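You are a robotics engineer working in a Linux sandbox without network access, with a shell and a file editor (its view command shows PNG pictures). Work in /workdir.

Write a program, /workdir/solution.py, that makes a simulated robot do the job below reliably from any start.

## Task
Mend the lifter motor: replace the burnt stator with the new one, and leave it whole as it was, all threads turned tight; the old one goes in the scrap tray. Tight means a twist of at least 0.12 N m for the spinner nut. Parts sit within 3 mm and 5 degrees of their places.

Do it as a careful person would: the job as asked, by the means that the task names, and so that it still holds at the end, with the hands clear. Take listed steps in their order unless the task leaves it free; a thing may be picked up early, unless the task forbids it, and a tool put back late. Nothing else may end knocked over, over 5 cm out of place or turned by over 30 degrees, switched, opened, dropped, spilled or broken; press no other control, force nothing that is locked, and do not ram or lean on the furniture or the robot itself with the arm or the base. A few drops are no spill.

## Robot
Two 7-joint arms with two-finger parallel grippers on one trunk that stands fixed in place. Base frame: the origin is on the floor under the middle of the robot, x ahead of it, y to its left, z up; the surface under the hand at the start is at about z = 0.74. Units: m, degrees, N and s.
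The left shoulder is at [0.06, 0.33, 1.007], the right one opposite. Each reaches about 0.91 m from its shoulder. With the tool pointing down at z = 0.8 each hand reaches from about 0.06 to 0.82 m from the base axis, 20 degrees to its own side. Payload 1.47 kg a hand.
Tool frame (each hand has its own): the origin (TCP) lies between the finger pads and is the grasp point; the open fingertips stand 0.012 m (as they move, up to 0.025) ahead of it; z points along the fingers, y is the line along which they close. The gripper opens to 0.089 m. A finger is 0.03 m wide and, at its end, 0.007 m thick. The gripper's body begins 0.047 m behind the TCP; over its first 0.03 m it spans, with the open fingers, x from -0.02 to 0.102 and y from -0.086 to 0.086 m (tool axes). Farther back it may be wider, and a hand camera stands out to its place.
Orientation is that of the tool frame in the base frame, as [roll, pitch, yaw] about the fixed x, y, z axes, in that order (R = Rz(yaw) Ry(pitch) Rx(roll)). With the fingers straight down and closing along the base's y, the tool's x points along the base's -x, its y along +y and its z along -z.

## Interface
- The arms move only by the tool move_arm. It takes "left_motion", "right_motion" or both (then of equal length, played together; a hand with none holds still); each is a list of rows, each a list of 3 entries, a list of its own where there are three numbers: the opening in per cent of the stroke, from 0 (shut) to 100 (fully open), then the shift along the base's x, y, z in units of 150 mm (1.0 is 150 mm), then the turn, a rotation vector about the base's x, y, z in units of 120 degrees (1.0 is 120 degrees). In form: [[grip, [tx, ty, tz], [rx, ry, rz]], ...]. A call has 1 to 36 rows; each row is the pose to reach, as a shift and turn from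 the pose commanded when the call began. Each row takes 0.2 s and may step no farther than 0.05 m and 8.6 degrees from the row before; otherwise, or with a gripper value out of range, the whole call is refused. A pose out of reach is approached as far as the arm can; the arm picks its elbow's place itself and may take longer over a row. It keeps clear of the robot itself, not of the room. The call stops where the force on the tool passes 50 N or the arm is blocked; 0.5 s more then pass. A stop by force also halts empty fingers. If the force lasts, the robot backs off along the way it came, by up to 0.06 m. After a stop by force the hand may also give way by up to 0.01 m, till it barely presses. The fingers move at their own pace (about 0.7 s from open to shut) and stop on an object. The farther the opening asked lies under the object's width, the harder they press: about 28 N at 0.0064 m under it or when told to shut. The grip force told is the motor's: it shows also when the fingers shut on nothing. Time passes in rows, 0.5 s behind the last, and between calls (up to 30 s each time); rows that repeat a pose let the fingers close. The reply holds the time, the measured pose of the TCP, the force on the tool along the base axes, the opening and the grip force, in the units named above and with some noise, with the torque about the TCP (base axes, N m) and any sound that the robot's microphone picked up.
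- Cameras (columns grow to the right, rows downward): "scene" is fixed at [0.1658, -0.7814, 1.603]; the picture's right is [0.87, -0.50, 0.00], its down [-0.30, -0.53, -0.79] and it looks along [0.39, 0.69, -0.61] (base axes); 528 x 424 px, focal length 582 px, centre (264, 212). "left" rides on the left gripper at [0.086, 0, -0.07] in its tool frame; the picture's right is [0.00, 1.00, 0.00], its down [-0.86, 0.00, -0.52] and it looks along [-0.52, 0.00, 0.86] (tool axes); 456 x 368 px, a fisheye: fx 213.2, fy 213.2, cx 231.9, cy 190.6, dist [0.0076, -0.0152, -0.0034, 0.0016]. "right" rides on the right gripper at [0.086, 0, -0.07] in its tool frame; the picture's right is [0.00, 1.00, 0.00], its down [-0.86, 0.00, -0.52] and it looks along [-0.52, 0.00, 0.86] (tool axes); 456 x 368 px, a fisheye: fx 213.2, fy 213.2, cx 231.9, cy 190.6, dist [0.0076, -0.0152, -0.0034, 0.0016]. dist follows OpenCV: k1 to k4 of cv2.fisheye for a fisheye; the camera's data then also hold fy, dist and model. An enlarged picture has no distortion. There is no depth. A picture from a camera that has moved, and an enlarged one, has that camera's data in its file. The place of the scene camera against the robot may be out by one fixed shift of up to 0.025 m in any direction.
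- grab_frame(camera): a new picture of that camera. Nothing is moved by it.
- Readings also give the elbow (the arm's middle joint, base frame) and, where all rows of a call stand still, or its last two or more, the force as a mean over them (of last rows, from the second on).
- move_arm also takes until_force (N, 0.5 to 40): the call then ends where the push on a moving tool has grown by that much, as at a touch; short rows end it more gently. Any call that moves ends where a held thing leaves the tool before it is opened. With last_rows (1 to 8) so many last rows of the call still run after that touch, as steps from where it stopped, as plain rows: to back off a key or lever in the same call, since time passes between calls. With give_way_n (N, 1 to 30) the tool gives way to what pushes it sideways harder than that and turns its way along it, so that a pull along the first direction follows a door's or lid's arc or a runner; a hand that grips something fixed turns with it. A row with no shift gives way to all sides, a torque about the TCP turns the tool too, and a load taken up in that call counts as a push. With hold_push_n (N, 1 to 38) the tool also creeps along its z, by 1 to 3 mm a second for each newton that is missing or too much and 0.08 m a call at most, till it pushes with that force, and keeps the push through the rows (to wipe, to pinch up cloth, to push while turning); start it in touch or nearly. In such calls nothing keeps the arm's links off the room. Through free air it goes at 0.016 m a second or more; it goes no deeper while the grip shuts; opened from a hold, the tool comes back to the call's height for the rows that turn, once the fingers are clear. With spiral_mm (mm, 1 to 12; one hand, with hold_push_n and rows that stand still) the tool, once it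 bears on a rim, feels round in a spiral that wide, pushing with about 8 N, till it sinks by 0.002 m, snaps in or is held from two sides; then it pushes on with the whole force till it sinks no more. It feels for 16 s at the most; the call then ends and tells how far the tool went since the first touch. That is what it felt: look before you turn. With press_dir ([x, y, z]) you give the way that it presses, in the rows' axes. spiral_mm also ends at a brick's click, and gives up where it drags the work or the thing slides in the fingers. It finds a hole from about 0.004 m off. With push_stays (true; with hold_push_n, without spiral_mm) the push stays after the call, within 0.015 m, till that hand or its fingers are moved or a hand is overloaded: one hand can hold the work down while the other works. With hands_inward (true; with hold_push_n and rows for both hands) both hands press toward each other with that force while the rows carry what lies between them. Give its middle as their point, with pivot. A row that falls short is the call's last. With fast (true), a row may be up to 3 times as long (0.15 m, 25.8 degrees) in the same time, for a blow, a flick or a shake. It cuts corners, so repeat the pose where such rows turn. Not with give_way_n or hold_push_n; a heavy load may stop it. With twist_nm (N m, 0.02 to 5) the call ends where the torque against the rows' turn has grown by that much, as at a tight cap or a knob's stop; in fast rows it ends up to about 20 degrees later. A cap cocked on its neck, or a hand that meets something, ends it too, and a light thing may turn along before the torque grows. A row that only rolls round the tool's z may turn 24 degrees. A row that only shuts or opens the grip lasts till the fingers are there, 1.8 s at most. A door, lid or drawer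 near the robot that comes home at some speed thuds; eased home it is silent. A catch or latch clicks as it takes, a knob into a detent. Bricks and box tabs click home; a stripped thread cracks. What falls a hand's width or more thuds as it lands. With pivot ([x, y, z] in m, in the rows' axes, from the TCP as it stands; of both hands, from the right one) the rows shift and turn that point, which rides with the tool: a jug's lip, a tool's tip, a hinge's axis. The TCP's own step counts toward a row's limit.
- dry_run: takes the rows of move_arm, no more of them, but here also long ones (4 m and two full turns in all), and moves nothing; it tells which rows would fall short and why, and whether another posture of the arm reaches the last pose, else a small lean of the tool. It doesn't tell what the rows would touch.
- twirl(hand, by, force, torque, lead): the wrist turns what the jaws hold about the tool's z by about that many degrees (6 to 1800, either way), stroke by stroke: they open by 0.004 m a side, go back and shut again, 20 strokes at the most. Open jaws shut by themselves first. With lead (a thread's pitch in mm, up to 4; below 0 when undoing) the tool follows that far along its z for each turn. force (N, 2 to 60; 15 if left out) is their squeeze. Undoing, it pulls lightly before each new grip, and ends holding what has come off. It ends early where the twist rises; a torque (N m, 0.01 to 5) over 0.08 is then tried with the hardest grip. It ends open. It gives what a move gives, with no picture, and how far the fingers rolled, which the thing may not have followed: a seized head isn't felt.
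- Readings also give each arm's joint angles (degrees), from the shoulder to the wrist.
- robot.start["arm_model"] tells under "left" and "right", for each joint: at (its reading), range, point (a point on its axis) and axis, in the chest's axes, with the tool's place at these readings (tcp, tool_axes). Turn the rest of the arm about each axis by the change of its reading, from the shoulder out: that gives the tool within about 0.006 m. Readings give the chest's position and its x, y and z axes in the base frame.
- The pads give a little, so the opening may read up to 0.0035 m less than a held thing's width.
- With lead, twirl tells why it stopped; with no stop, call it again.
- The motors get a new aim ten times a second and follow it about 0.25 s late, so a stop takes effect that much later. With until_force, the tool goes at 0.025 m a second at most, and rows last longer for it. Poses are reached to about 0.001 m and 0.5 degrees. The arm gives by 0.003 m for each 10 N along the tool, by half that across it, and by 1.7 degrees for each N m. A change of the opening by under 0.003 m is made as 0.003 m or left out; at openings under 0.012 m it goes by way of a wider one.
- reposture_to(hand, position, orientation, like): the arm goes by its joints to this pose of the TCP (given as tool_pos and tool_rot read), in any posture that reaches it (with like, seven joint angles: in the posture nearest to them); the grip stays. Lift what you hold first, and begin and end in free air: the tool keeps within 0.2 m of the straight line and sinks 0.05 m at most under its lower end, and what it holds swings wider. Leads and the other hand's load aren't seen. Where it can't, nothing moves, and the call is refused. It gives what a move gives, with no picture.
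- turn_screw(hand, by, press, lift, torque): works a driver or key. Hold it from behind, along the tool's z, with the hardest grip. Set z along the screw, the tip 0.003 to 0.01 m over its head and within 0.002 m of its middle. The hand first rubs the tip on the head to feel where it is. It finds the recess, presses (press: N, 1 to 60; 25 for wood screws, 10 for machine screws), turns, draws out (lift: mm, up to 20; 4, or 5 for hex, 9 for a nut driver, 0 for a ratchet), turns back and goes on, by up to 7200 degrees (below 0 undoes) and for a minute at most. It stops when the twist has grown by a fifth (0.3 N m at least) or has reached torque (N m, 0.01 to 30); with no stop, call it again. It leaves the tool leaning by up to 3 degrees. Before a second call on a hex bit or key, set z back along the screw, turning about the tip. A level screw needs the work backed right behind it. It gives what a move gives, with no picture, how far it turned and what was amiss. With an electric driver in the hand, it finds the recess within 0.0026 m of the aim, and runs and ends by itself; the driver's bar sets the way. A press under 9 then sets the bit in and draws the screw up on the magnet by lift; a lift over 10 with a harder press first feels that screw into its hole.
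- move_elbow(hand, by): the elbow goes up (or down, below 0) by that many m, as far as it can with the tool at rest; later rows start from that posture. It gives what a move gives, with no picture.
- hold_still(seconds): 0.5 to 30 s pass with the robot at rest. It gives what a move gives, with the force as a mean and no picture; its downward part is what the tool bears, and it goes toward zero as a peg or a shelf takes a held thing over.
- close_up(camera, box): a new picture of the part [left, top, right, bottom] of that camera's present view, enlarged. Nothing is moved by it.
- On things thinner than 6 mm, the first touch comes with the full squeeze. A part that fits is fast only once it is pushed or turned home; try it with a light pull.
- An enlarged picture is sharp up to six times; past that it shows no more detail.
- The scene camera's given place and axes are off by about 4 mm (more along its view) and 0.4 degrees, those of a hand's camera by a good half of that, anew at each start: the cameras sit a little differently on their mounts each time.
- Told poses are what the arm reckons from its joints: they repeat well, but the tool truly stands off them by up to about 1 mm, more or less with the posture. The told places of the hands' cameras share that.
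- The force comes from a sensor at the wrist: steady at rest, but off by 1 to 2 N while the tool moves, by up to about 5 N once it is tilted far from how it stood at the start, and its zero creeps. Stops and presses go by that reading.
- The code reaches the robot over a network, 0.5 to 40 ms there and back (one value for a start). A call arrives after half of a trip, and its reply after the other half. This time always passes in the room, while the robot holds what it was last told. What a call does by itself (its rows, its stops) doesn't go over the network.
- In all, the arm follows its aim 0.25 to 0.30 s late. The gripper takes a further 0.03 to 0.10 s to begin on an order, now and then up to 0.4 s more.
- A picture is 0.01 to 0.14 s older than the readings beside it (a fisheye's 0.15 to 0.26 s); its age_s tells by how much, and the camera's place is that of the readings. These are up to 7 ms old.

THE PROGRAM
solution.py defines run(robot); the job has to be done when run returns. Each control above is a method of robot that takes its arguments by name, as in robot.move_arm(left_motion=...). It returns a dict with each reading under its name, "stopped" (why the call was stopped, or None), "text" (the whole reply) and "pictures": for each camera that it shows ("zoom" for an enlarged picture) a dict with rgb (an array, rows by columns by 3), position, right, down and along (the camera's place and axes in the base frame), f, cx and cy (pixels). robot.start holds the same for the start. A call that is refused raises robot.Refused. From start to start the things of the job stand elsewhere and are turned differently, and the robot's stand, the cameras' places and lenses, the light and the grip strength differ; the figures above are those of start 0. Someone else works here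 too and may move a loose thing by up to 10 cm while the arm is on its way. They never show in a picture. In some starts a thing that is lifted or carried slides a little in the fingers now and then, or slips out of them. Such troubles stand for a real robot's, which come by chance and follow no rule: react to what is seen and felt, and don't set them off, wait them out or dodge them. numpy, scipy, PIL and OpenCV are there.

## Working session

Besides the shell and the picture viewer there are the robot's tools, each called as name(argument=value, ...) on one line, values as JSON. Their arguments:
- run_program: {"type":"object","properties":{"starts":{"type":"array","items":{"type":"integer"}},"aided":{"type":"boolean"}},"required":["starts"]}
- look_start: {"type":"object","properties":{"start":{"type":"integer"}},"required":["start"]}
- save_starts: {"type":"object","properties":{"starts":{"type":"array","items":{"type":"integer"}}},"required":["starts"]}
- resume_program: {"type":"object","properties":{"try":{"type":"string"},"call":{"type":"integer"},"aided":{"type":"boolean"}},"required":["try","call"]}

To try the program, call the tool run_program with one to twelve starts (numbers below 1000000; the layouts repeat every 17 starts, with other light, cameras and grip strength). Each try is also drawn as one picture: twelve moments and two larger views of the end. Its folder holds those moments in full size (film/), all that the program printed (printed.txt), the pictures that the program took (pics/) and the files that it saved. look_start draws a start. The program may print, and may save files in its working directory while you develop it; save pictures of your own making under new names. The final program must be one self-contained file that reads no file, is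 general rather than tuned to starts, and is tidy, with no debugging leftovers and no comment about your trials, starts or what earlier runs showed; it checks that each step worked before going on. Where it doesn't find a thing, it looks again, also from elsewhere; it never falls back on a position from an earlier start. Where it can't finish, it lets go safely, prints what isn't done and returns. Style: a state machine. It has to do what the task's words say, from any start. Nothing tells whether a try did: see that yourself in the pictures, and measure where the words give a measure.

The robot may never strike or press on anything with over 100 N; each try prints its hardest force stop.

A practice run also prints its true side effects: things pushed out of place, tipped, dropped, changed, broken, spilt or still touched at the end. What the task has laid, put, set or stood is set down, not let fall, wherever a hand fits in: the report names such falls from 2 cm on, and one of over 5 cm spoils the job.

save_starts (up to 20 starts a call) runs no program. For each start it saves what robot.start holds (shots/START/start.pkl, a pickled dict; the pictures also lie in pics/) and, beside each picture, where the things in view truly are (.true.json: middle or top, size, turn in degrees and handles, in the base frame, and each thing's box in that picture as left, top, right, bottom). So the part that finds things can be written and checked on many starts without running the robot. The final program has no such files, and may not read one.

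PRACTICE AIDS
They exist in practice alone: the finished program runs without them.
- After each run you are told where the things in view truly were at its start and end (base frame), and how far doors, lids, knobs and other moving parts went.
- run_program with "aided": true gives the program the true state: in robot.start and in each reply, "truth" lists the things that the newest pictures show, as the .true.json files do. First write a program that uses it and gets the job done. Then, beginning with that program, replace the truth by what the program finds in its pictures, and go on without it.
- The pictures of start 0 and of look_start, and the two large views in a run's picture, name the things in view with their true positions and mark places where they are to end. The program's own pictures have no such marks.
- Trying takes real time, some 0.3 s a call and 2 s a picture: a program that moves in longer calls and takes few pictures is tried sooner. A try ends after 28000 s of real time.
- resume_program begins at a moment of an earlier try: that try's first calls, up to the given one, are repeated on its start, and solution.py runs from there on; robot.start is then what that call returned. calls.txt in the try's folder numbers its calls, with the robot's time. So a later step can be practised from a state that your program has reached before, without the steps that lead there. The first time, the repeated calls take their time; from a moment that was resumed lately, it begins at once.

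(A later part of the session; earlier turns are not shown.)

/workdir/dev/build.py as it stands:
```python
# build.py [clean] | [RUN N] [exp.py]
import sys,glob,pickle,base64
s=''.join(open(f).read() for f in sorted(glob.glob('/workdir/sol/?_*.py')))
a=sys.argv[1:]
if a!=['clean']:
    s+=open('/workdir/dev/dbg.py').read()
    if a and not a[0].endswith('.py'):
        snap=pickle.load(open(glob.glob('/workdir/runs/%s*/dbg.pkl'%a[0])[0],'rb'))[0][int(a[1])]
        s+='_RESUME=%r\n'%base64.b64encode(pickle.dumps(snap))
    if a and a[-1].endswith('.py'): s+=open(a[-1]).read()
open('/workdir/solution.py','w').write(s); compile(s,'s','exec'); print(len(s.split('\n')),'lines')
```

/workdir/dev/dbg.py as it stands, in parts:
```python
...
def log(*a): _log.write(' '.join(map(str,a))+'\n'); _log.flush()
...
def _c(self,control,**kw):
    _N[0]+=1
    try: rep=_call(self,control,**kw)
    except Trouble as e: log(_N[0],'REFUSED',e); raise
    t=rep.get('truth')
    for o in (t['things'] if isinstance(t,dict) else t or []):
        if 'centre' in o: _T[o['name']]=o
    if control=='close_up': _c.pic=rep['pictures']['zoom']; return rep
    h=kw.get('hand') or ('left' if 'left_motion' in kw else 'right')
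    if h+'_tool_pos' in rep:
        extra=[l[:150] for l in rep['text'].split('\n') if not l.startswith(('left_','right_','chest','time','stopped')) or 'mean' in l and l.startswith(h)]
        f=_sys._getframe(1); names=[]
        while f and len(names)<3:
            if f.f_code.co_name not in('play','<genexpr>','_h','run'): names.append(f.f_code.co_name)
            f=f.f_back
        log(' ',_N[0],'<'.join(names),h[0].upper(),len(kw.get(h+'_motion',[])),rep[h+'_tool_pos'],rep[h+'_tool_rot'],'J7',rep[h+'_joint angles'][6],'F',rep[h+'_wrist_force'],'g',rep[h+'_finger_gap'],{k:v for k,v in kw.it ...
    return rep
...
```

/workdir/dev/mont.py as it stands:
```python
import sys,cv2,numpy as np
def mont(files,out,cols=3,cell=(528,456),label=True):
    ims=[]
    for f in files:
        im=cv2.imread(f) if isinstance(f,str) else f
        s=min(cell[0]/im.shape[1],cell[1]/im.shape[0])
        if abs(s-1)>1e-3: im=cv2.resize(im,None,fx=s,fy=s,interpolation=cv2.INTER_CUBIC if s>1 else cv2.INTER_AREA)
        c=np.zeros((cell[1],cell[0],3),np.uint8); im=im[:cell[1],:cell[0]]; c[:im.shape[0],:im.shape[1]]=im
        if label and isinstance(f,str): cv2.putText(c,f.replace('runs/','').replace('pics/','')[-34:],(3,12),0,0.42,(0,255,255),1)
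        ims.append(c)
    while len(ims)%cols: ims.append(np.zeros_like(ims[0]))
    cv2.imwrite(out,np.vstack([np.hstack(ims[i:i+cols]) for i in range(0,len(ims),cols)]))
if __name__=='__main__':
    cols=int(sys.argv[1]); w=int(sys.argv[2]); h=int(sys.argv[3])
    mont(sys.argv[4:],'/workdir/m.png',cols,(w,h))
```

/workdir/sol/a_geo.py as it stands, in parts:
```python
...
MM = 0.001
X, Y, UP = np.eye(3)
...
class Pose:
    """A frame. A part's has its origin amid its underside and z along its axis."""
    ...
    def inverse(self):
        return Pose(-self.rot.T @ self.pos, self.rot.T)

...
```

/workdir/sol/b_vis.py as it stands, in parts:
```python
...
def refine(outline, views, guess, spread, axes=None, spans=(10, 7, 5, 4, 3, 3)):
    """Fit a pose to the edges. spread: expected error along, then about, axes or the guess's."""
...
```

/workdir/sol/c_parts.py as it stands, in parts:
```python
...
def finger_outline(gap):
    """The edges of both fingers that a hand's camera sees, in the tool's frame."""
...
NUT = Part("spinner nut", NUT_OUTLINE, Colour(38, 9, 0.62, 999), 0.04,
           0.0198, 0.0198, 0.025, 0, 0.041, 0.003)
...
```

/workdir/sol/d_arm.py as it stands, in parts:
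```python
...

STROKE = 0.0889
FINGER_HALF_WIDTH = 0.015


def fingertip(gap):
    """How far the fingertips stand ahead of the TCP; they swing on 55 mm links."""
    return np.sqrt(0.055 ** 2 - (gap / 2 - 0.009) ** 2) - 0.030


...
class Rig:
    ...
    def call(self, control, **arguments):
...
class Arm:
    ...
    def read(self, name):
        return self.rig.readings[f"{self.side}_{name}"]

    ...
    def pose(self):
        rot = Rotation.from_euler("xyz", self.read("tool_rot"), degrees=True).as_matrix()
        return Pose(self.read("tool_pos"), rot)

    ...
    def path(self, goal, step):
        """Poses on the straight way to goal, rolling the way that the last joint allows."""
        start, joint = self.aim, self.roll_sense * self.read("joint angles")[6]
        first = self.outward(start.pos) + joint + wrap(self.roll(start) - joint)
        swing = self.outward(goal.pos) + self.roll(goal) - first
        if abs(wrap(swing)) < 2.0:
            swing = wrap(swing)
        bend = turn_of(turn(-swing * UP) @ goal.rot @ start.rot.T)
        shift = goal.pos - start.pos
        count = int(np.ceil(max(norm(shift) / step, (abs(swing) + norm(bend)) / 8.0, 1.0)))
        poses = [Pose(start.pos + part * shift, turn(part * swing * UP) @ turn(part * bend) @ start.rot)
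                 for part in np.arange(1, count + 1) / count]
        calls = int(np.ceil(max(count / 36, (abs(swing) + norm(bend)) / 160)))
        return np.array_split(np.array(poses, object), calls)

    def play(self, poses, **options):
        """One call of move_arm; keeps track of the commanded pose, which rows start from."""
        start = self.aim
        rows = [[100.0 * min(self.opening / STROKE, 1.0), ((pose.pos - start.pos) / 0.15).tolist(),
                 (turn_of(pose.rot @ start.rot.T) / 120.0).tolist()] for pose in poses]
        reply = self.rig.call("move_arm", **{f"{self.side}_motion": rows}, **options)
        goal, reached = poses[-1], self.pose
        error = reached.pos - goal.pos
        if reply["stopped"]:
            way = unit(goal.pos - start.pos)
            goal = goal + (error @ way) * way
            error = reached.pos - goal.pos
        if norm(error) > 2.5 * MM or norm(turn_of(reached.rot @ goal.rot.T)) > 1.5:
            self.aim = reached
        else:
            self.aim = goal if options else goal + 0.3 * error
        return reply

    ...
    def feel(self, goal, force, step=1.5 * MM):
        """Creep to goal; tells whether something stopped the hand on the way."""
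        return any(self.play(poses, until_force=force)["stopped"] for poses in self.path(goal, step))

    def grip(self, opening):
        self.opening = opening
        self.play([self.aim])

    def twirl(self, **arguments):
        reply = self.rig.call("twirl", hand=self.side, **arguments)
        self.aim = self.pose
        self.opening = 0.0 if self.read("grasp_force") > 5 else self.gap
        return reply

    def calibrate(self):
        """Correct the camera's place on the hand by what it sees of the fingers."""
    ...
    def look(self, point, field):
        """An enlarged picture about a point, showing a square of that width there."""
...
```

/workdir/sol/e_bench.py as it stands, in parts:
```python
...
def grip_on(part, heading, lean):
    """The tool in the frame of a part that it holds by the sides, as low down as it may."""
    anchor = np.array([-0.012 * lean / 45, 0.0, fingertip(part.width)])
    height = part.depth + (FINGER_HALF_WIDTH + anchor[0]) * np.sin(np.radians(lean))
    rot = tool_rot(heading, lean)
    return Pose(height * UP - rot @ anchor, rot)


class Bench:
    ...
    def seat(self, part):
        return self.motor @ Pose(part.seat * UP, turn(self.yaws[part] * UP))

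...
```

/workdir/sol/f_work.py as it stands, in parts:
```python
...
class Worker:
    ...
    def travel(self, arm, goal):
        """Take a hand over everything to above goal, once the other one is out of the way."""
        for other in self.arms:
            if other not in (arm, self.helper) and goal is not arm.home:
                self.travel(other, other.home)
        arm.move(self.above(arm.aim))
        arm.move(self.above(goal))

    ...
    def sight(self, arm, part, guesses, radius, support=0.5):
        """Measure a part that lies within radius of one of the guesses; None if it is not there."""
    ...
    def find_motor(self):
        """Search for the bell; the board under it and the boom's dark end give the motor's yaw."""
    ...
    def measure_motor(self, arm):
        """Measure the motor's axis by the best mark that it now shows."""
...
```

```bash
cd /workdir; cut -c1-330 runs/015_start6/log.txt | head -70; wc -l sol/*.py
```

```text
STATE 0 SURVEY scrap tray t 0.0
  1 move<travel<survey L 13 [0.5028, 0.3465, 1.0019] [-180.0, -7.6, 86.4] J7 77.5 F [-0.1, -0.5, -0.1] g 0.0888   ["left joints allow a turn about the tool's z of: [260.0, -140.0]"]
  2 move<travel<survey L 12 [0.4799, 0.3596, 1.0] [180.0, -14.9, 0.0] J7 -19.0 F [-0.2, 0.0, 0.0] g 0.0888   ["left joints allow a turn about the tool's z of: [160.0, -230.0]"]
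  3 FIT calibrate finger 1.00 [0.4778 0.3598 1.0013] tilt 165.1 yaw -180.0 moved [-4.2  0.5 -1.1] 
  4 move<travel<survey R 13 [0.4353, -0.2158, 1.0437] [-179.9, -7.7, 86.5] J7 -74.8 F [-0.1, -0.1, 0.0] g 0.0888   ["right joints allow a turn about the tool's z of: [260.0, -110.0]"]
  5 move<travel<survey R 12 [0.48, -0.3599, 0.9998] [179.9, -15.2, 0.2] J7 -5.8 F [0.0, -0.5, 0.0] g 0.0888   ["right joints allow a turn about the tool's z of: [230.0, -220.0]"]
  6 FIT calibrate finger 1.00 [ 0.4802 -0.3592  1.0002] tilt 164.8 yaw 179.5 moved [-1.9  0.5 -2.1] 
  7 move<travel<overlook L 7 [0.5426, 0.1049, 0.9804] [-180.0, -25.1, -25.0] J7 -7.9 F [-0.4, 0.1, 0.3] g 0.0888   ["left joints allow a turn about the tool's z of: [170.0, -220.0]"]
  9 FIT sight bell 0.50 [0.641  0.1283 0.7803] tilt 0.8 yaw -0.3 moved [12.5 -0.6  0.3] err [ 1.  -1.4 -0.7] true tilt 0 yaw -90.0
  10 move<travel<overlook L 2 [0.518, 0.1712, 0.9835] [179.9, -25.3, -19.3] J7 -18.3 F [-0.1, 0.3, 0.2] g 0.0888   ["left joints allow a turn about the tool's z of: [160.0, -220.0]"]
  11 FIT find_motor board 0.96 [0.6398 0.1304 0.7725] tilt 0.0 yaw -0.1 moved [-1.2  1.7 -4.8] 
  12 move<travel<survey L 5 [0.6426, 0.1281, 0.8875] [180.0, 0.1, -19.1] J7 18.2 F [0.2, -0.9, 0.9] g 0.0888   ["left joints allow a turn about the tool's z of: [210.0, -160.0]"]
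  13 FIT measure_motor bell 0.42 [0.6421 0.1269 0.7835] tilt 0.2 yaw -0.4 moved [ 1.1 -1.7  3.2] err [ 2.  -3.1  2.5] true tilt 0 yaw -90.0
  15 move<travel<overlook L 1 [0.641, 0.1294, 0.889] [-179.9, 0.1, -19.1] J7 19.0 F [0.0, 0.0, 0.0] g 0.0888   ["left joints allow a turn about the tool's z of: [210.0, -160.0]"]
  16 move<travel<overlook L 5 [0.5189, 0.17, 0.9862] [179.9, -25.0, -19.1] J7 -24.0 F [0.0, 0.3, 0.1] g 0.0888   ["left joints allow a turn about the tool's z of: [160.0, -220.0]"]
  19 FIT sight scrap tray 0.74 [ 0.6683 -0.1066  0.7498] tilt 9.7 yaw 132.2 moved [ 2.8  1.4 -6.7] err [-1.7  2.3  0.6] true tilt 9 yaw 133.0
  21 FIT sight new stator 0.93 [0.723  0.1409 0.7526] tilt 1.4 yaw 90.1 moved [-0.9  0.1 -3.9] err [ 0.1 -0.2 -1.4] true tilt 0 yaw 149.0
STATE 21 UNSCREW spinner nut t 19.8
  PLAN spinner nut (np.float64(20.4), 'left', 'head', -15, 'lean', 0, 'turn', np.float64(0.0))
  23 move<travel<reach L 5 [0.6424, 0.1272, 0.8897] [179.9, 0.0, -15.1] J7 -14.8 F [0.1, 0.1, 0.7] g 0.0328   ["left joints allow a turn about the tool's z of: [180.0, -200.0]"]
  24 FIT measure_motor bell 0.43 [0.642  0.1292 0.7832] tilt 0.4 yaw 0.1 moved [-0.1  2.3 -0.3] err [ 1.9 -0.7  2.2] true tilt 0 yaw -90.0
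  25 move<reach<unscrew L 1 [0.642, 0.1297, 0.8893] [179.9, -0.2, -15.0] J7 -15.1 F [-0.2, -0.1, 0.1] g 0.0328   ["left joints allow a turn about the tool's z of: [180.0, -200.0]"]
  26 feel<reach<unscrew L 17 [0.6421, 0.1293, 0.8489] [179.9, -0.1, -15.1] J7 -16.2 F [-0.1, 0.0, 0.3] g 0.0328 {'until_force': 4}  ["left joints allow a turn about the tool's z of: [180.0, -200.0]"]
  27 twirl<unscrew<<module> L 0 [0.64, 0.1295, 0.8555] [180.0, -0.4, 165.3] J7 162.7 F [0.0, 0.0, -2.0] g 0.0196 {'by': -1800, 'force': 30, 'lead': -1.0} STOP it has come off its thread and is still held ['fingers rolled: -541.0', 'strokes: 5']
  28 grip<unscrew<<module> L 1 [0.6399, 0.1296, 0.8552] [180.0, -0.4, 165.3] J7 162.7 F [-0.1, -0.1, -2.0] g 0.0196   ['left_mean force: [-0.07, -0.06, -1.97]', "left joints allow a turn about the tool's z of: [360.0, -20.0]"]
  29 feel<lift<unscrew L 9 [0.6401, 0.1297, 0.8902] [180.0, -0.4, 165.3] J7 163.9 F [-0.1, 0.0, -1.9] g 0.0196 {'until_force': 8}  ["left joints allow a turn about the tool's z of: [360.0, -20.0]"]
  30 FIT measure_hold spinner nut 0.59 [0.6389 0.1298 0.862 ] tilt 0.5 yaw -179.7 moved [-1.2  0.2 -0.3] err [-1.2 -0.2  1.5] true tilt 0 yaw 89.0
  31 move<travel<set_down L 20 [0.6117, 0.1047, 0.8818] [179.9, -0.5, 7.7] J7 21.1 F [-0.1, -0.2, -1.7] g 0.0196   ["left joints allow a turn about the tool's z of: [210.0, -170.0]"]
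  32 move<travel<set_down L 20 [0.5835, 0.0798, 0.8722] [-180.0, -0.7, -150.1] J7 -124.6 F [-0.2, -0.2, -1.9] g 0.0196   ["left joints allow a turn about the tool's z of: [60.0, -330.0]"]
  33 feel<lower<set_down L 17 [0.5836, 0.0802, 0.8502] [-180.0, -0.7, -149.9] J7 -124.3 F [-0.3, 0.1, 0.1] g 0.0196 {'until_force': 6} STOP stopped in row 8 (left hand): the force on the tool changed  ["left joints allow a turn about the tool's z of: [80.0, -330.0]"]
PRINT Setback while trying to unscrew the spinner nut: the left hand was stopped on its way down.
  34 move<recover<<module> L 1 [0.5833, 0.0805, 0.8722] [-180.0, -0.7, -149.9] J7 -124.3 F [0.3, -0.1, -1.7] g 0.0196   ["left joints allow a turn about the tool's z of: [60.0, -330.0]"]
  35 feel<lower<set_down L 17 [0.5834, 0.0801, 0.85] [-180.0, -0.7, -149.9] J7 -124.2 F [-0.2, -0.2, -1.8] g 0.0196 {'until_force': 6} STOP stopped in row 8 (left hand): the force on the tool changed  ["left joints allow a turn about the tool's z of: [80.0, -330.0]"]
  36 move<travel<set_down L 1 [0.5834, 0.0806, 0.873] [-179.9, -0.7, -149.9] J7 -124.2 F [0.0, -0.1, -1.7] g 0.0196   ["left joints allow a turn about the tool's z of: [60.0, -330.0]"]
  37 feel<lower<set_down L 17 [0.5837, 0.0806, 0.8503] [-180.0, -0.7, -149.9] J7 -124.0 F [0.0, -0.2, -1.6] g 0.0196 {'until_force': 6} STOP stopped in row 8 (left hand): the force on the tool changed  ["left joints allow a turn about the tool's z of: [80.0, -330.0]"]
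  38 move<travel<set_down L 1 [0.5827, 0.0809, 0.8715] [-180.0, -0.8, -149.9] J7 -124.0 F [0.0, -0.2, -1.8] g 0.0196   ["left joints allow a turn about the tool's z of: [60.0, -330.0]"]
  39 move<travel<set_down L 1 [0.5832, 0.0808, 0.872] [-180.0, -0.7, -149.9] J7 -124.0 F [0.1, -0.2, -1.5] g 0.0196   ["left joints allow a turn about the tool's z of: [60.0, -330.0]"]
  40 feel<lower<set_down L 17 [0.5842, 0.0804, 0.8501] [-179.9, -0.7, -149.9] J7 -123.8 F [-0.1, 0.0, -0.1] g 0.0196 {'until_force': 6} STOP stopped in row 8 (left hand): the force on the tool changed  ["left joints allow a turn about the tool's z of: [80.0, -330.0]"]
STATE 40 LIFT_OFF washer t 95.9
  41 move<travel<overlook L 1 [0.5839, 0.0803, 0.8723] [179.7, -0.9, -149.9] J7 -123.8 F [-0.1, 0.0, -0.1] g 0.0888   ["left joints allow a turn about the tool's z of: [60.0, -330.0]"]
  42 move<travel<overlook L 20 [0.5189, 0.1715, 0.9868] [179.7, -25.3, -18.6] J7 -1.0 F [-0.1, -0.3, 0.0] g 0.0888   ["left joints allow a turn about the tool's z of: [220.0, -220.0]"]
  PLAN washer (np.float64(13.9), 'left', 'head', -15, 'lean', 0, 'turn', np.float64(0.0))
  44 move<travel<reach L 5 [0.6424, 0.1288, 0.8768] [-180.0, 0.1, -15.2] J7 4.3 F [0.1, -0.8, 0.7] g 0.0353   ["left joints allow a turn about the tool's z of: [200.0, -190.0]"]
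  45 FIT measure_motor bell 0.09 [0.6425 0.1287 0.7863] tilt 0.6 yaw 20.1 moved [ 0.5 -0.5  3.1] err [59.3 47.8  5.3] true tilt 1 yaw -45.0
PRINT Setback while trying to lift off the washer: the motor is not where it was.
STATE 45 LIFT_OFF washer t 103.8
  46 move<travel<overlook L 5 [0.5187, 0.1721, 0.9854] [-180.0, -25.2, -19.1] J7 -0.7 F [-0.2, -0.2, 0.2] g 0.0888   ["left joints allow a turn about the tool's z of: [220.0, -220.0]"]
  PLAN washer (np.float64(13.9), 'left', 'head', -15, 'lean', 0, 'turn', np.float64(0.0))
  48 move<travel<reach L 5 [0.6421, 0.1294, 0.8749] [179.8, 0.2, -15.1] J7 4.5 F [0.1, -0.5, -0.3] g 0.0347   ["left joints allow a turn about the tool's z of: [200.0, -190.0]"]
  49 FIT measure_motor bell 0.08 [0.6402 0.1293 0.7836] tilt 0.2 yaw 19.6 moved [-1.9  0.   0.4] err [57.2 48.3  2.6] true tilt 1 yaw -45.0
PRINT Setback while trying to lift off the washer: the motor is not where it was.
STATE 49 LIFT_OFF washer t 107.9
  50 move<travel<overlook L 5 [0.5188, 0.1709, 0.9858] [-179.8, -24.9, -18.8] J7 0.1 F [-0.7, -0.1, 0.2] g 0.0888   ["left joints allow a turn about the tool's z of: [220.0, -220.0]"]
  PLAN washer (np.float64(13.9), 'left', 'head', -15, 'lean', 0, 'turn', np.float64(0.0))
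  52 move<travel<reach L 5 [0.642, 0.1291, 0.8755] [179.9, -0.1, -15.0] J7 5.0 F [-0.4, -0.1, -0.5] g 0.0344   ["left joints allow a turn about the tool's z of: [200.0, -190.0]"]
  53 FIT measure_motor bell 0.09 [0.6408 0.1208 0.7851] tilt 0.7 yaw -21.0 moved [-1.3 -8.4  2. ] err [57.6 39.6  4.1] true tilt 1 yaw -45.0
PRINT Setback while trying to lift off the washer: the motor is not where it was.
STATE 53 LIFT_OFF washer t 112.0
  54 move<travel<overlook L 5 [0.5192, 0.1718, 0.9864] [180.0, -25.0, -18.9] J7 -1.0 F [-0.3, 0.1, 0.1] g 0.0888   ["left joints allow a turn about the tool's z of: [220.0, -220.0]"]
  PLAN washer (np.float64(13.9), 'left', 'head', -15, 'lean', 0, 'turn', np.float64(0.0))
  56 move<travel<reach L 5 [0.6423, 0.1294, 0.8777] [180.0, 0.0, -15.2] J7 5.2 F [-0.1, -0.3, 0.0] g 0.0347   ["left joints allow a turn about the tool's z of: [200.0, -190.0]"]
  57 FIT measure_motor bell 0.08 [0.6411 0.1291 0.7856] tilt 0.4 yaw 20.1 moved [-0.9 -0.1  2.5] err [58.  48.3  4.6] true tilt 1 yaw -45.0
PRINT Setback while trying to lift off the washer: the motor is not where it was.
STATE 57 LIFT_OFF washer t 116.8
  58 move<travel<overlook L 5 [0.5188, 0.1717, 0.9874] [179.8, -25.3, -18.8] J7 -1.3 F [-0.4, -0.1, 0.2] g 0.0885   ["left joints allow a turn about the tool's z of: [220.0, -220.0]"]
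  PLAN washer (np.float64(13.9), 'left', 'head', -15, 'lean', 0, 'turn', np.float64(0.0))
  60 move<travel<reach L 5 [0.6425, 0.1298, 0.8755] [179.9, 0.2, -15.2] J7 5.5 F [0.0, 0.0, -0.5] g 0.0344   ["left joints allow a turn about the tool's z of: [200.0, -190.0]"]
  61 FIT measure_motor bell 0.09 [0.6398 0.1295 0.7833] tilt 0.3 yaw 16.1 moved [-2.2  0.3  0.1] err [56.7 48.6  2.3] true tilt 1 yaw -45.0
PRINT Setback while trying to lift off the washer: the motor is not where it was.
STATE 61 LIFT_OFF washer t 120.8
  103 sol/a_geo.py
  229 sol/b_vis.py
   76 sol/c_parts.py
  185 sol/d_arm.py
  168 sol/e_bench.py
  274 sol/f_work.py
  223 sol/g_job.py
 1258 total
```

View /workdir/runs/015_start6/film.png

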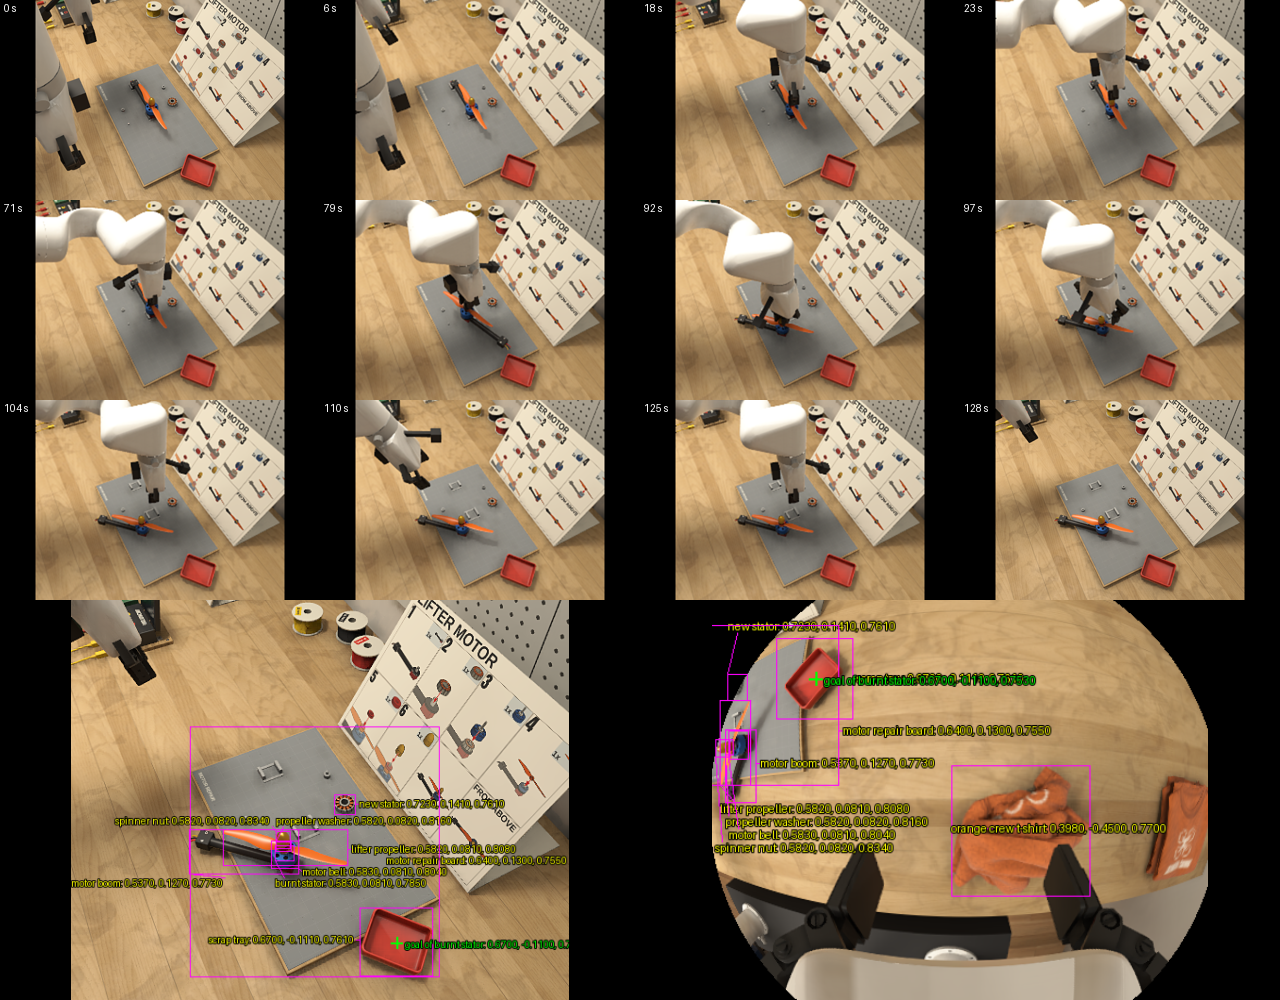

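```bash
cd /workdir; python dev/mont.py 4 456 456 runs/015_start6/fit_0{03,09,13,24,30,19,21,11}.jpg
```

```text
(no output)
```

View /workdir/m.png

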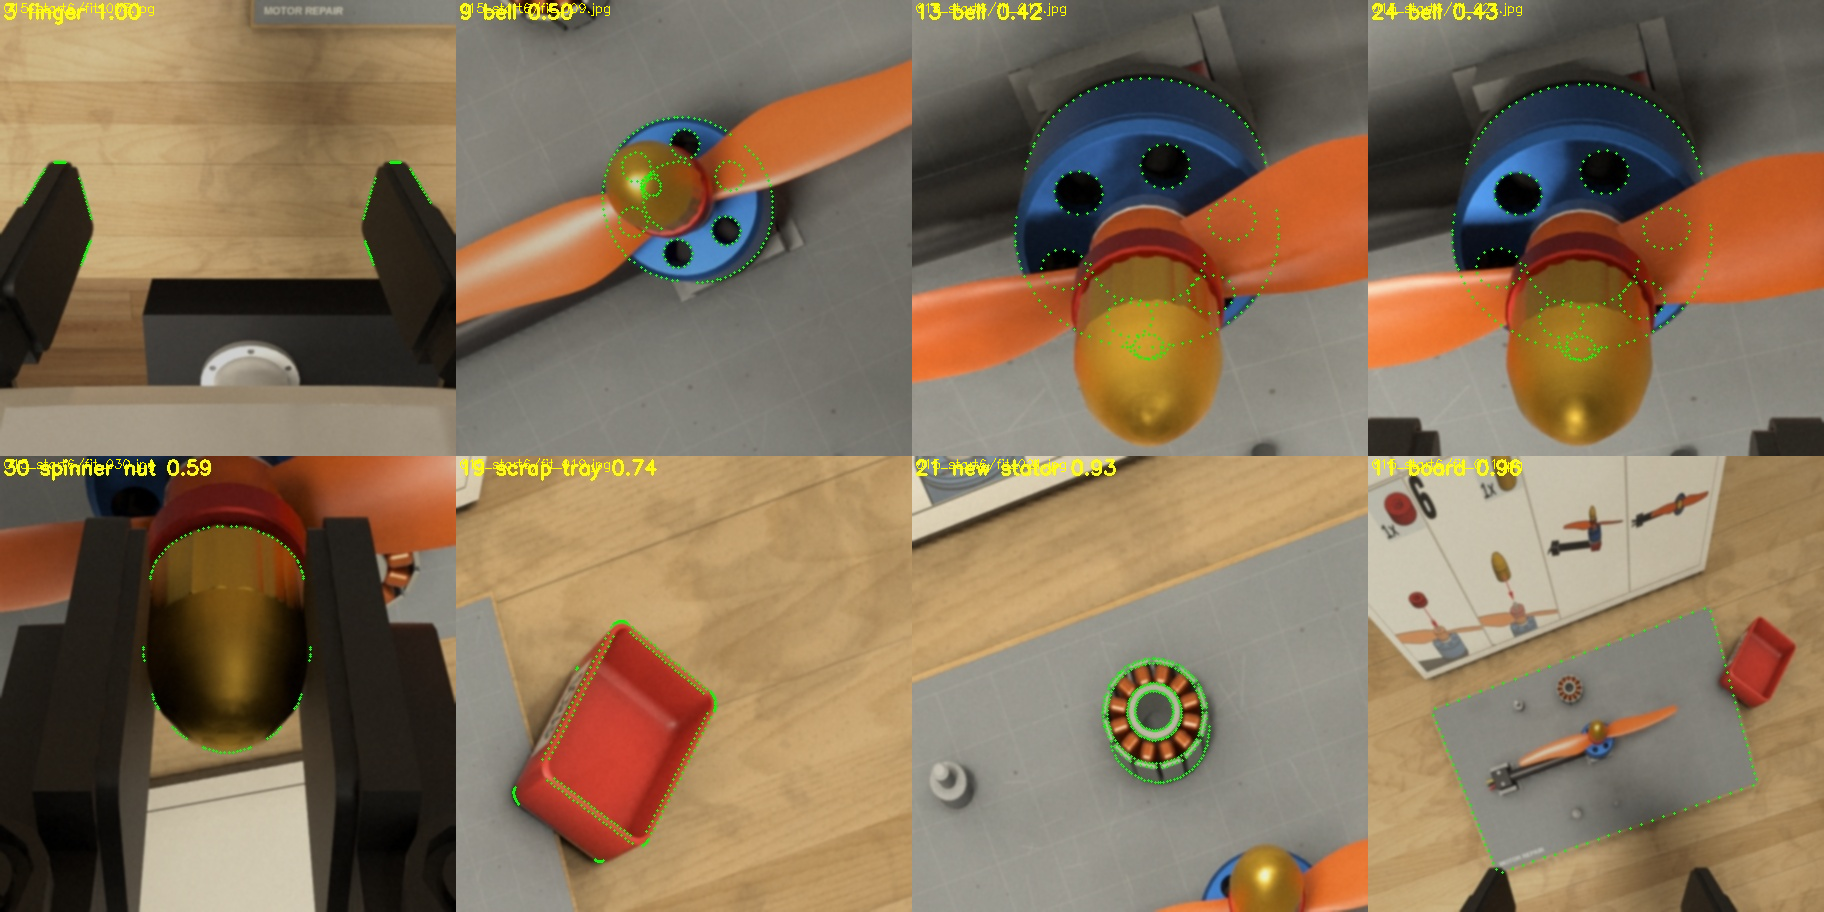

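```bash
cd /workdir; python - <<'E'
s=open('sol/d_arm.py').read()
s=s.replace("for pose in poses]\n        reply","for pose in poses]\n        rows += rows[-1:] * SETTLING_ROWS\n        reply")
s=s.replace("count / 36,","count / 32,").replace("STROKE = 0.0889\n","STROKE = 0.0889\nSETTLING_ROWS = 3\n")
open('sol/d_arm.py','w').write(s)
s=open('dev/dbg.py').read()
s=s.replace("""if not l.startswith(('left_','right_','chest','time','stopped')) or 'mean' in l and l.startswith(h)]""","""if not l.startswith(('left','right','chest','time','stopped'))]""")
s=s.replace("""'F',rep[h+'_wrist_force']""","""'F',rep.get(h+'_mean force',rep[h+'_wrist_force'])""")
open('dev/dbg.py','w').write(s)
E
cat > dev/x1.py <<'E'
def _EXPERIMENT(j):
    L,R=j.arms
    for a in j.arms:
        j.travel(a,a.home); m0=a.mount
        for k in range(2):
            a.mount=m0; a.calibrate(); log('CAL wide',(a.mount.pos-m0.pos)/MM,a.gap)
        m1=a.mount; a.mount=m0
        vs=[a.look(a.pose([0.005,k*(a.gap/2+.003),fingertip(a.gap)-.004]),0.04) for k in(-1,1)]
        fit=refine(finger_outline(a.gap),vs,vs[0].tool,np.array([.003,.003,.003,0,0,0]),spans=(40,25,12,6,4,3))
        log('CAL close',-vs[0].tool.inverse()(fit.pose.pos)/MM,fit.support)
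        a.grip(0.033); a.mount=m0; v=a.look(a.pose(fingertip(a.gap)*UP),0.06)
        fit=refine(finger_outline(a.gap),[v],v.tool,np.array([.003,.003,.003,0,0,0]),spans=(40,25,12,6,4,3))
        log('CAL narrow',-v.tool.inverse()(fit.pose.pos)/MM,fit.support,a.gap); a.grip(STROKE)
        a.mount=m1
    j.find_motor(); b=j.bench
    for h in (-110,-60,-19,30,90):
        j.travel(L,b.seat(NUT)@grip_on(NUT,h,0)); j.measure_motor(L)
        j.sight(L,NUT,[b.seat(NUT)],0.004)
    b.motor=Pose([.64,.13,.778])
    plan=b.plan(NUT,[L],[0]); t=b.seat(NUT)@plan.grip; L.opening=.033; j.travel(L,t); L.feel(t,4)
    for k in range(3):
        L.twirl(by=-480,force=30); j.rig.call('close_up',camera='left',box=[130,150,330,350])
    j.rig.call('grab_frame',camera='scene'); log(_T)
E
python dev/build.py dev/x1.py
```

```text
1355 lines
```

run_program(starts=[6], aided=true)

```text
start 6: the program ran to its end; ended at 134 s after 49 calls; force stops 0; side effects: none; picture: runs/016_start6/film.png
truly, at the start (base frame, m): new stator middle [0.723, 0.141, 0.761], turned 149.0 degrees; lifter propeller middle [0.64, 0.13, 0.808], turned -90.0 degrees; propeller washer middle [0.64, 0.13, 0.816], turned -90.0 degrees; motor bell middle [0.64, 0.13, 0.804], turned -90.0 degrees; spinner nut middle [0.64, 0.13, 0.832], turned -90.0 degrees; burnt stator middle [0.64, 0.13, 0.785], turned -90.0 degrees; scrap tray top [0.67, -0.109, 0.753], turned 133.0 degrees; motor boom middle [0.64, 0.195, 0.774], turned -90.0 degrees; motor repair board middle [0.64, 0.13, 0.755], turned -90.0 degrees; scrap tray middle [0.67, -0.111, 0.761], turned 133.0 degrees
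truly, at the end (base frame, m): new stator middle [0.723, 0.141, 0.761], turned 149.0 degrees; lifter propeller middle [0.64, 0.13, 0.808], turned -90.0 degrees; propeller washer middle [0.64, 0.13, 0.816], turned -90.0 degrees; motor bell middle [0.64, 0.13, 0.804], turned -90.0 degrees; spinner nut middle [0.64, 0.13, 0.834], turned 164.0 degrees; burnt stator middle [0.64, 0.13, 0.785], turned -90.0 degrees; scrap tray top [0.67, -0.11, 0.753], turned 133.0 degrees; motor repair board middle [0.64, 0.13, 0.755], turned -90.0 degrees; motor boom middle [0.64, 0.196, 0.774], turned -90.0 degrees; scrap tray middle [0.67, -0.111, 0.761], turned 133.0 degrees; orange crew t-shirt middle [0.398, -0.45, 0.77], its own corners (two of the hem, then the upper outer ends) [[0.321, -0.429, 0.742], [0.387, -0.479, 0.745], [0.386, -0.536, 0.741], [0.343, -0.361, 0.741]], the middle of its top edge [0.497, -0.475, 0.749], 18% lying open; motor repair leaflet middle [0.912, 0.122, 0.873], turned -89.0 degrees
```

```bash
cd /workdir; cut -c1-230 runs/016_start6/log.txt | grep -v "move<travel<_EXP"; cat runs/016_start6/calls.txt | tail -8 | cut -c1-200
```

```text
  3 FIT calibrate finger 1.00 [0.4778 0.3594 1.0007] tilt 165.0 yaw -179.9 moved [-4.2  0.4 -1.2] 
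CAL wide [2.0508 0.4231 1.8649] 0.0888
  4 FIT calibrate finger 1.00 [0.4777 0.3595 1.0008] tilt 165.0 yaw -179.9 moved [-4.2  0.4 -1.2] 
CAL wide [2.0574 0.421  1.8598] 0.0888
CAL close [2.161  0.3685 1.7503] 0.5
  7 grip<_EXPERIMENT<<module> L 4 [0.4799, 0.3593, 0.9996] [180.0, -15.0, 0.1] J7 -18.8 F [0.05, 0.06, 0.08] g 0.0328   
CAL narrow [2.4814 0.3685 1.293 ] 1.0 0.0328
  9 grip<_EXPERIMENT<<module> L 4 [0.4799, 0.3593, 0.9996] [180.0, -15.0, 0.1] J7 -18.8 F [0.05, 0.07, 0.07] g 0.0885   
  12 FIT calibrate finger 1.00 [ 0.4804 -0.3593  1.0001] tilt 164.9 yaw 179.9 moved [-1.9  0.4 -2.2] 
CAL wide [0.0516 0.4408 0.3004] 0.0888
  13 FIT calibrate finger 1.00 [ 0.4802 -0.3593  1.0001] tilt 164.9 yaw 179.9 moved [-1.9  0.4 -2.2] 
CAL wide [0.0495 0.4407 0.3067] 0.0888
CAL close [-0.01    0.3802  0.2278] 0.5
  16 grip<_EXPERIMENT<<module> R 4 [0.4802, -0.3599, 0.9999] [-180.0, -15.2, -0.1] J7 -5.4 F [0.17, -0.26, 0.06] g 0.0328   
CAL narrow [0.321  0.3586 0.0722] 1.0 0.0328
  18 grip<_EXPERIMENT<<module> R 4 [0.4802, -0.3599, 0.9999] [-180.0, -15.1, -0.1] J7 -5.4 F [0.15, -0.27, 0.09] g 0.0888   
  19 move<travel<overlook L 10 [0.5424, 0.1049, 0.9804] [179.9, -25.0, -25.1] J7 -8.3 F [-0.15, -0.16, 0.24] g 0.0885   
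  21 FIT sight bell 0.50 [0.6402 0.1301 0.7801] tilt 0.5 yaw -0.2 moved [13.7  0.6  0.1] err [ 0.4  0.1 -0.9] true tilt 0 yaw -90.0
  22 move<travel<overlook L 5 [0.5171, 0.1723, 0.983] [179.9, -25.1, -19.0] J7 -18.2 F [-0.5, 0.4, 0.19] g 0.0885   
  23 FIT find_motor board 0.99 [0.6408 0.1301 0.7729] tilt 0.0 yaw 179.9 moved [ 0.4 -0.  -4.2] 
  25 FIT measure_motor bell 0.47 [0.6401 0.1295 0.7811] tilt 0.3 yaw -0.1 moved [-0.3 -0.6  1. ] err [ 0.1 -0.6  0.1] true tilt 0 yaw -90.0
  26 FIT sight spinner nut 0.81 [0.6403 0.1299 0.8179] tilt 1.8 yaw -0.1 moved [ 0.2  0.4 -1.1] err [ 0.5  0.2 -1.6] true tilt 0 yaw -90.0
  29 FIT measure_motor bell 0.44 [0.6399 0.1296 0.7811] tilt 0.3 yaw -0.2 moved [-0.2  0.1  0. ] err [-0.  -0.5  0.1] true tilt 0 yaw -90.0
  30 FIT sight spinner nut 0.83 [0.6397 0.1299 0.8176] tilt 3.5 yaw -0.1 moved [-0.3  0.3 -1.5] err [-0.8  0.4 -2. ] true tilt 0 yaw -90.0
  32 FIT measure_motor bell 0.45 [0.6396 0.13   0.7806] tilt 0.1 yaw -0.2 moved [-0.3  0.4 -0.5] err [-0.4 -0.1 -0.4] true tilt 0 yaw -90.0
  33 FIT sight spinner nut 0.94 [0.6401 0.1296 0.8197] tilt 0.4 yaw -0.1 moved [ 0.4 -0.4  1.2] err [ 0.  -0.4  0.2] true tilt 0 yaw -90.0
  35 FIT measure_motor bell 0.47 [0.6397 0.1295 0.7805] tilt 0.2 yaw -0.1 moved [ 0.1 -0.5 -0. ] err [-0.2 -0.5 -0.5] true tilt 0 yaw -90.0
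  36 FIT sight spinner nut 0.89 [0.6402 0.1296 0.8195] tilt 0.4 yaw -0.1 moved [0.5 0.1 1. ] err [ 0.1 -0.4 -0. ] true tilt 0 yaw -90.0
  38 FIT measure_motor bell 0.50 [0.6397 0.1292 0.7807] tilt 0.3 yaw -0.2 moved [-0.  -0.3  0.2] err [-0.2 -0.7 -0.3] true tilt 0 yaw -90.0
  39 FIT sight spinner nut 0.77 [0.64   0.1294 0.8194] tilt 1.4 yaw -0.1 moved [0.4 0.2 0.6] err [-0.2 -0.3 -0.1] true tilt 0 yaw -90.0
  PLAN spinner nut (np.float64(20.4), 'left', 'head', -15, 'lean', 0, 'turn', np.float64(0.0))
  42 feel<_EXPERIMENT<<module> L 30 [0.6403, 0.13, 0.8469] [-179.9, -0.2, -14.8] J7 32.0 F [-0.06, 0.06, 0.07] g 0.0328 {'until_force': 4}  
  43 twirl<_EXPERIMENT<<module> L 0 [0.6402, 0.1301, 0.8469] [180.0, -0.1, 0.4] J7 46.7 F [-0.05, -0.09, -0.01] g 0.0297 {'by': -480, 'force': 30} STOP it turns too hard, or the strokes slip, at about 0.23 N m ['fingers rolled: -1
  45 twirl<_EXPERIMENT<<module> L 0 [0.6402, 0.1298, 0.8486] [-179.8, -0.3, 120.2] J7 163.4 F [-0.1, -0.17, 0.06] g 0.0297 {'by': -480, 'force': 30}  ['fingers rolled: -480.0', 'strokes: 4']
  47 twirl<_EXPERIMENT<<module> L 0 [0.6408, 0.1302, 0.8491] [-179.3, 0.0, 60.5] J7 107.2 F [-0.05, -0.23, -0.06] g 0.0297 {'by': -480, 'force': 30}  ['fingers rolled: -480.0', 'strokes: 4']
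{'new stator': {'name': 'new stator', 'centre': [0.723, 0.141, 0.761], 'size': [0.035, 0.035, 0.014], 'yaw': 149.0, 'tilt': 0, 'foot_top_z': [0.754, 0.768]}, 'lifter propeller': {'name': 'lifter propeller', 'centre': [0.64, 0.13, 
END 49 133.8
42 55.2 s move_arm
43 67.6 s twirl
44 67.6 s close_up
45 96.6 s twirl
46 96.6 s close_up
47 133.8 s twirl
48 133.8 s close_up
49 133.8 s grab_frame
```

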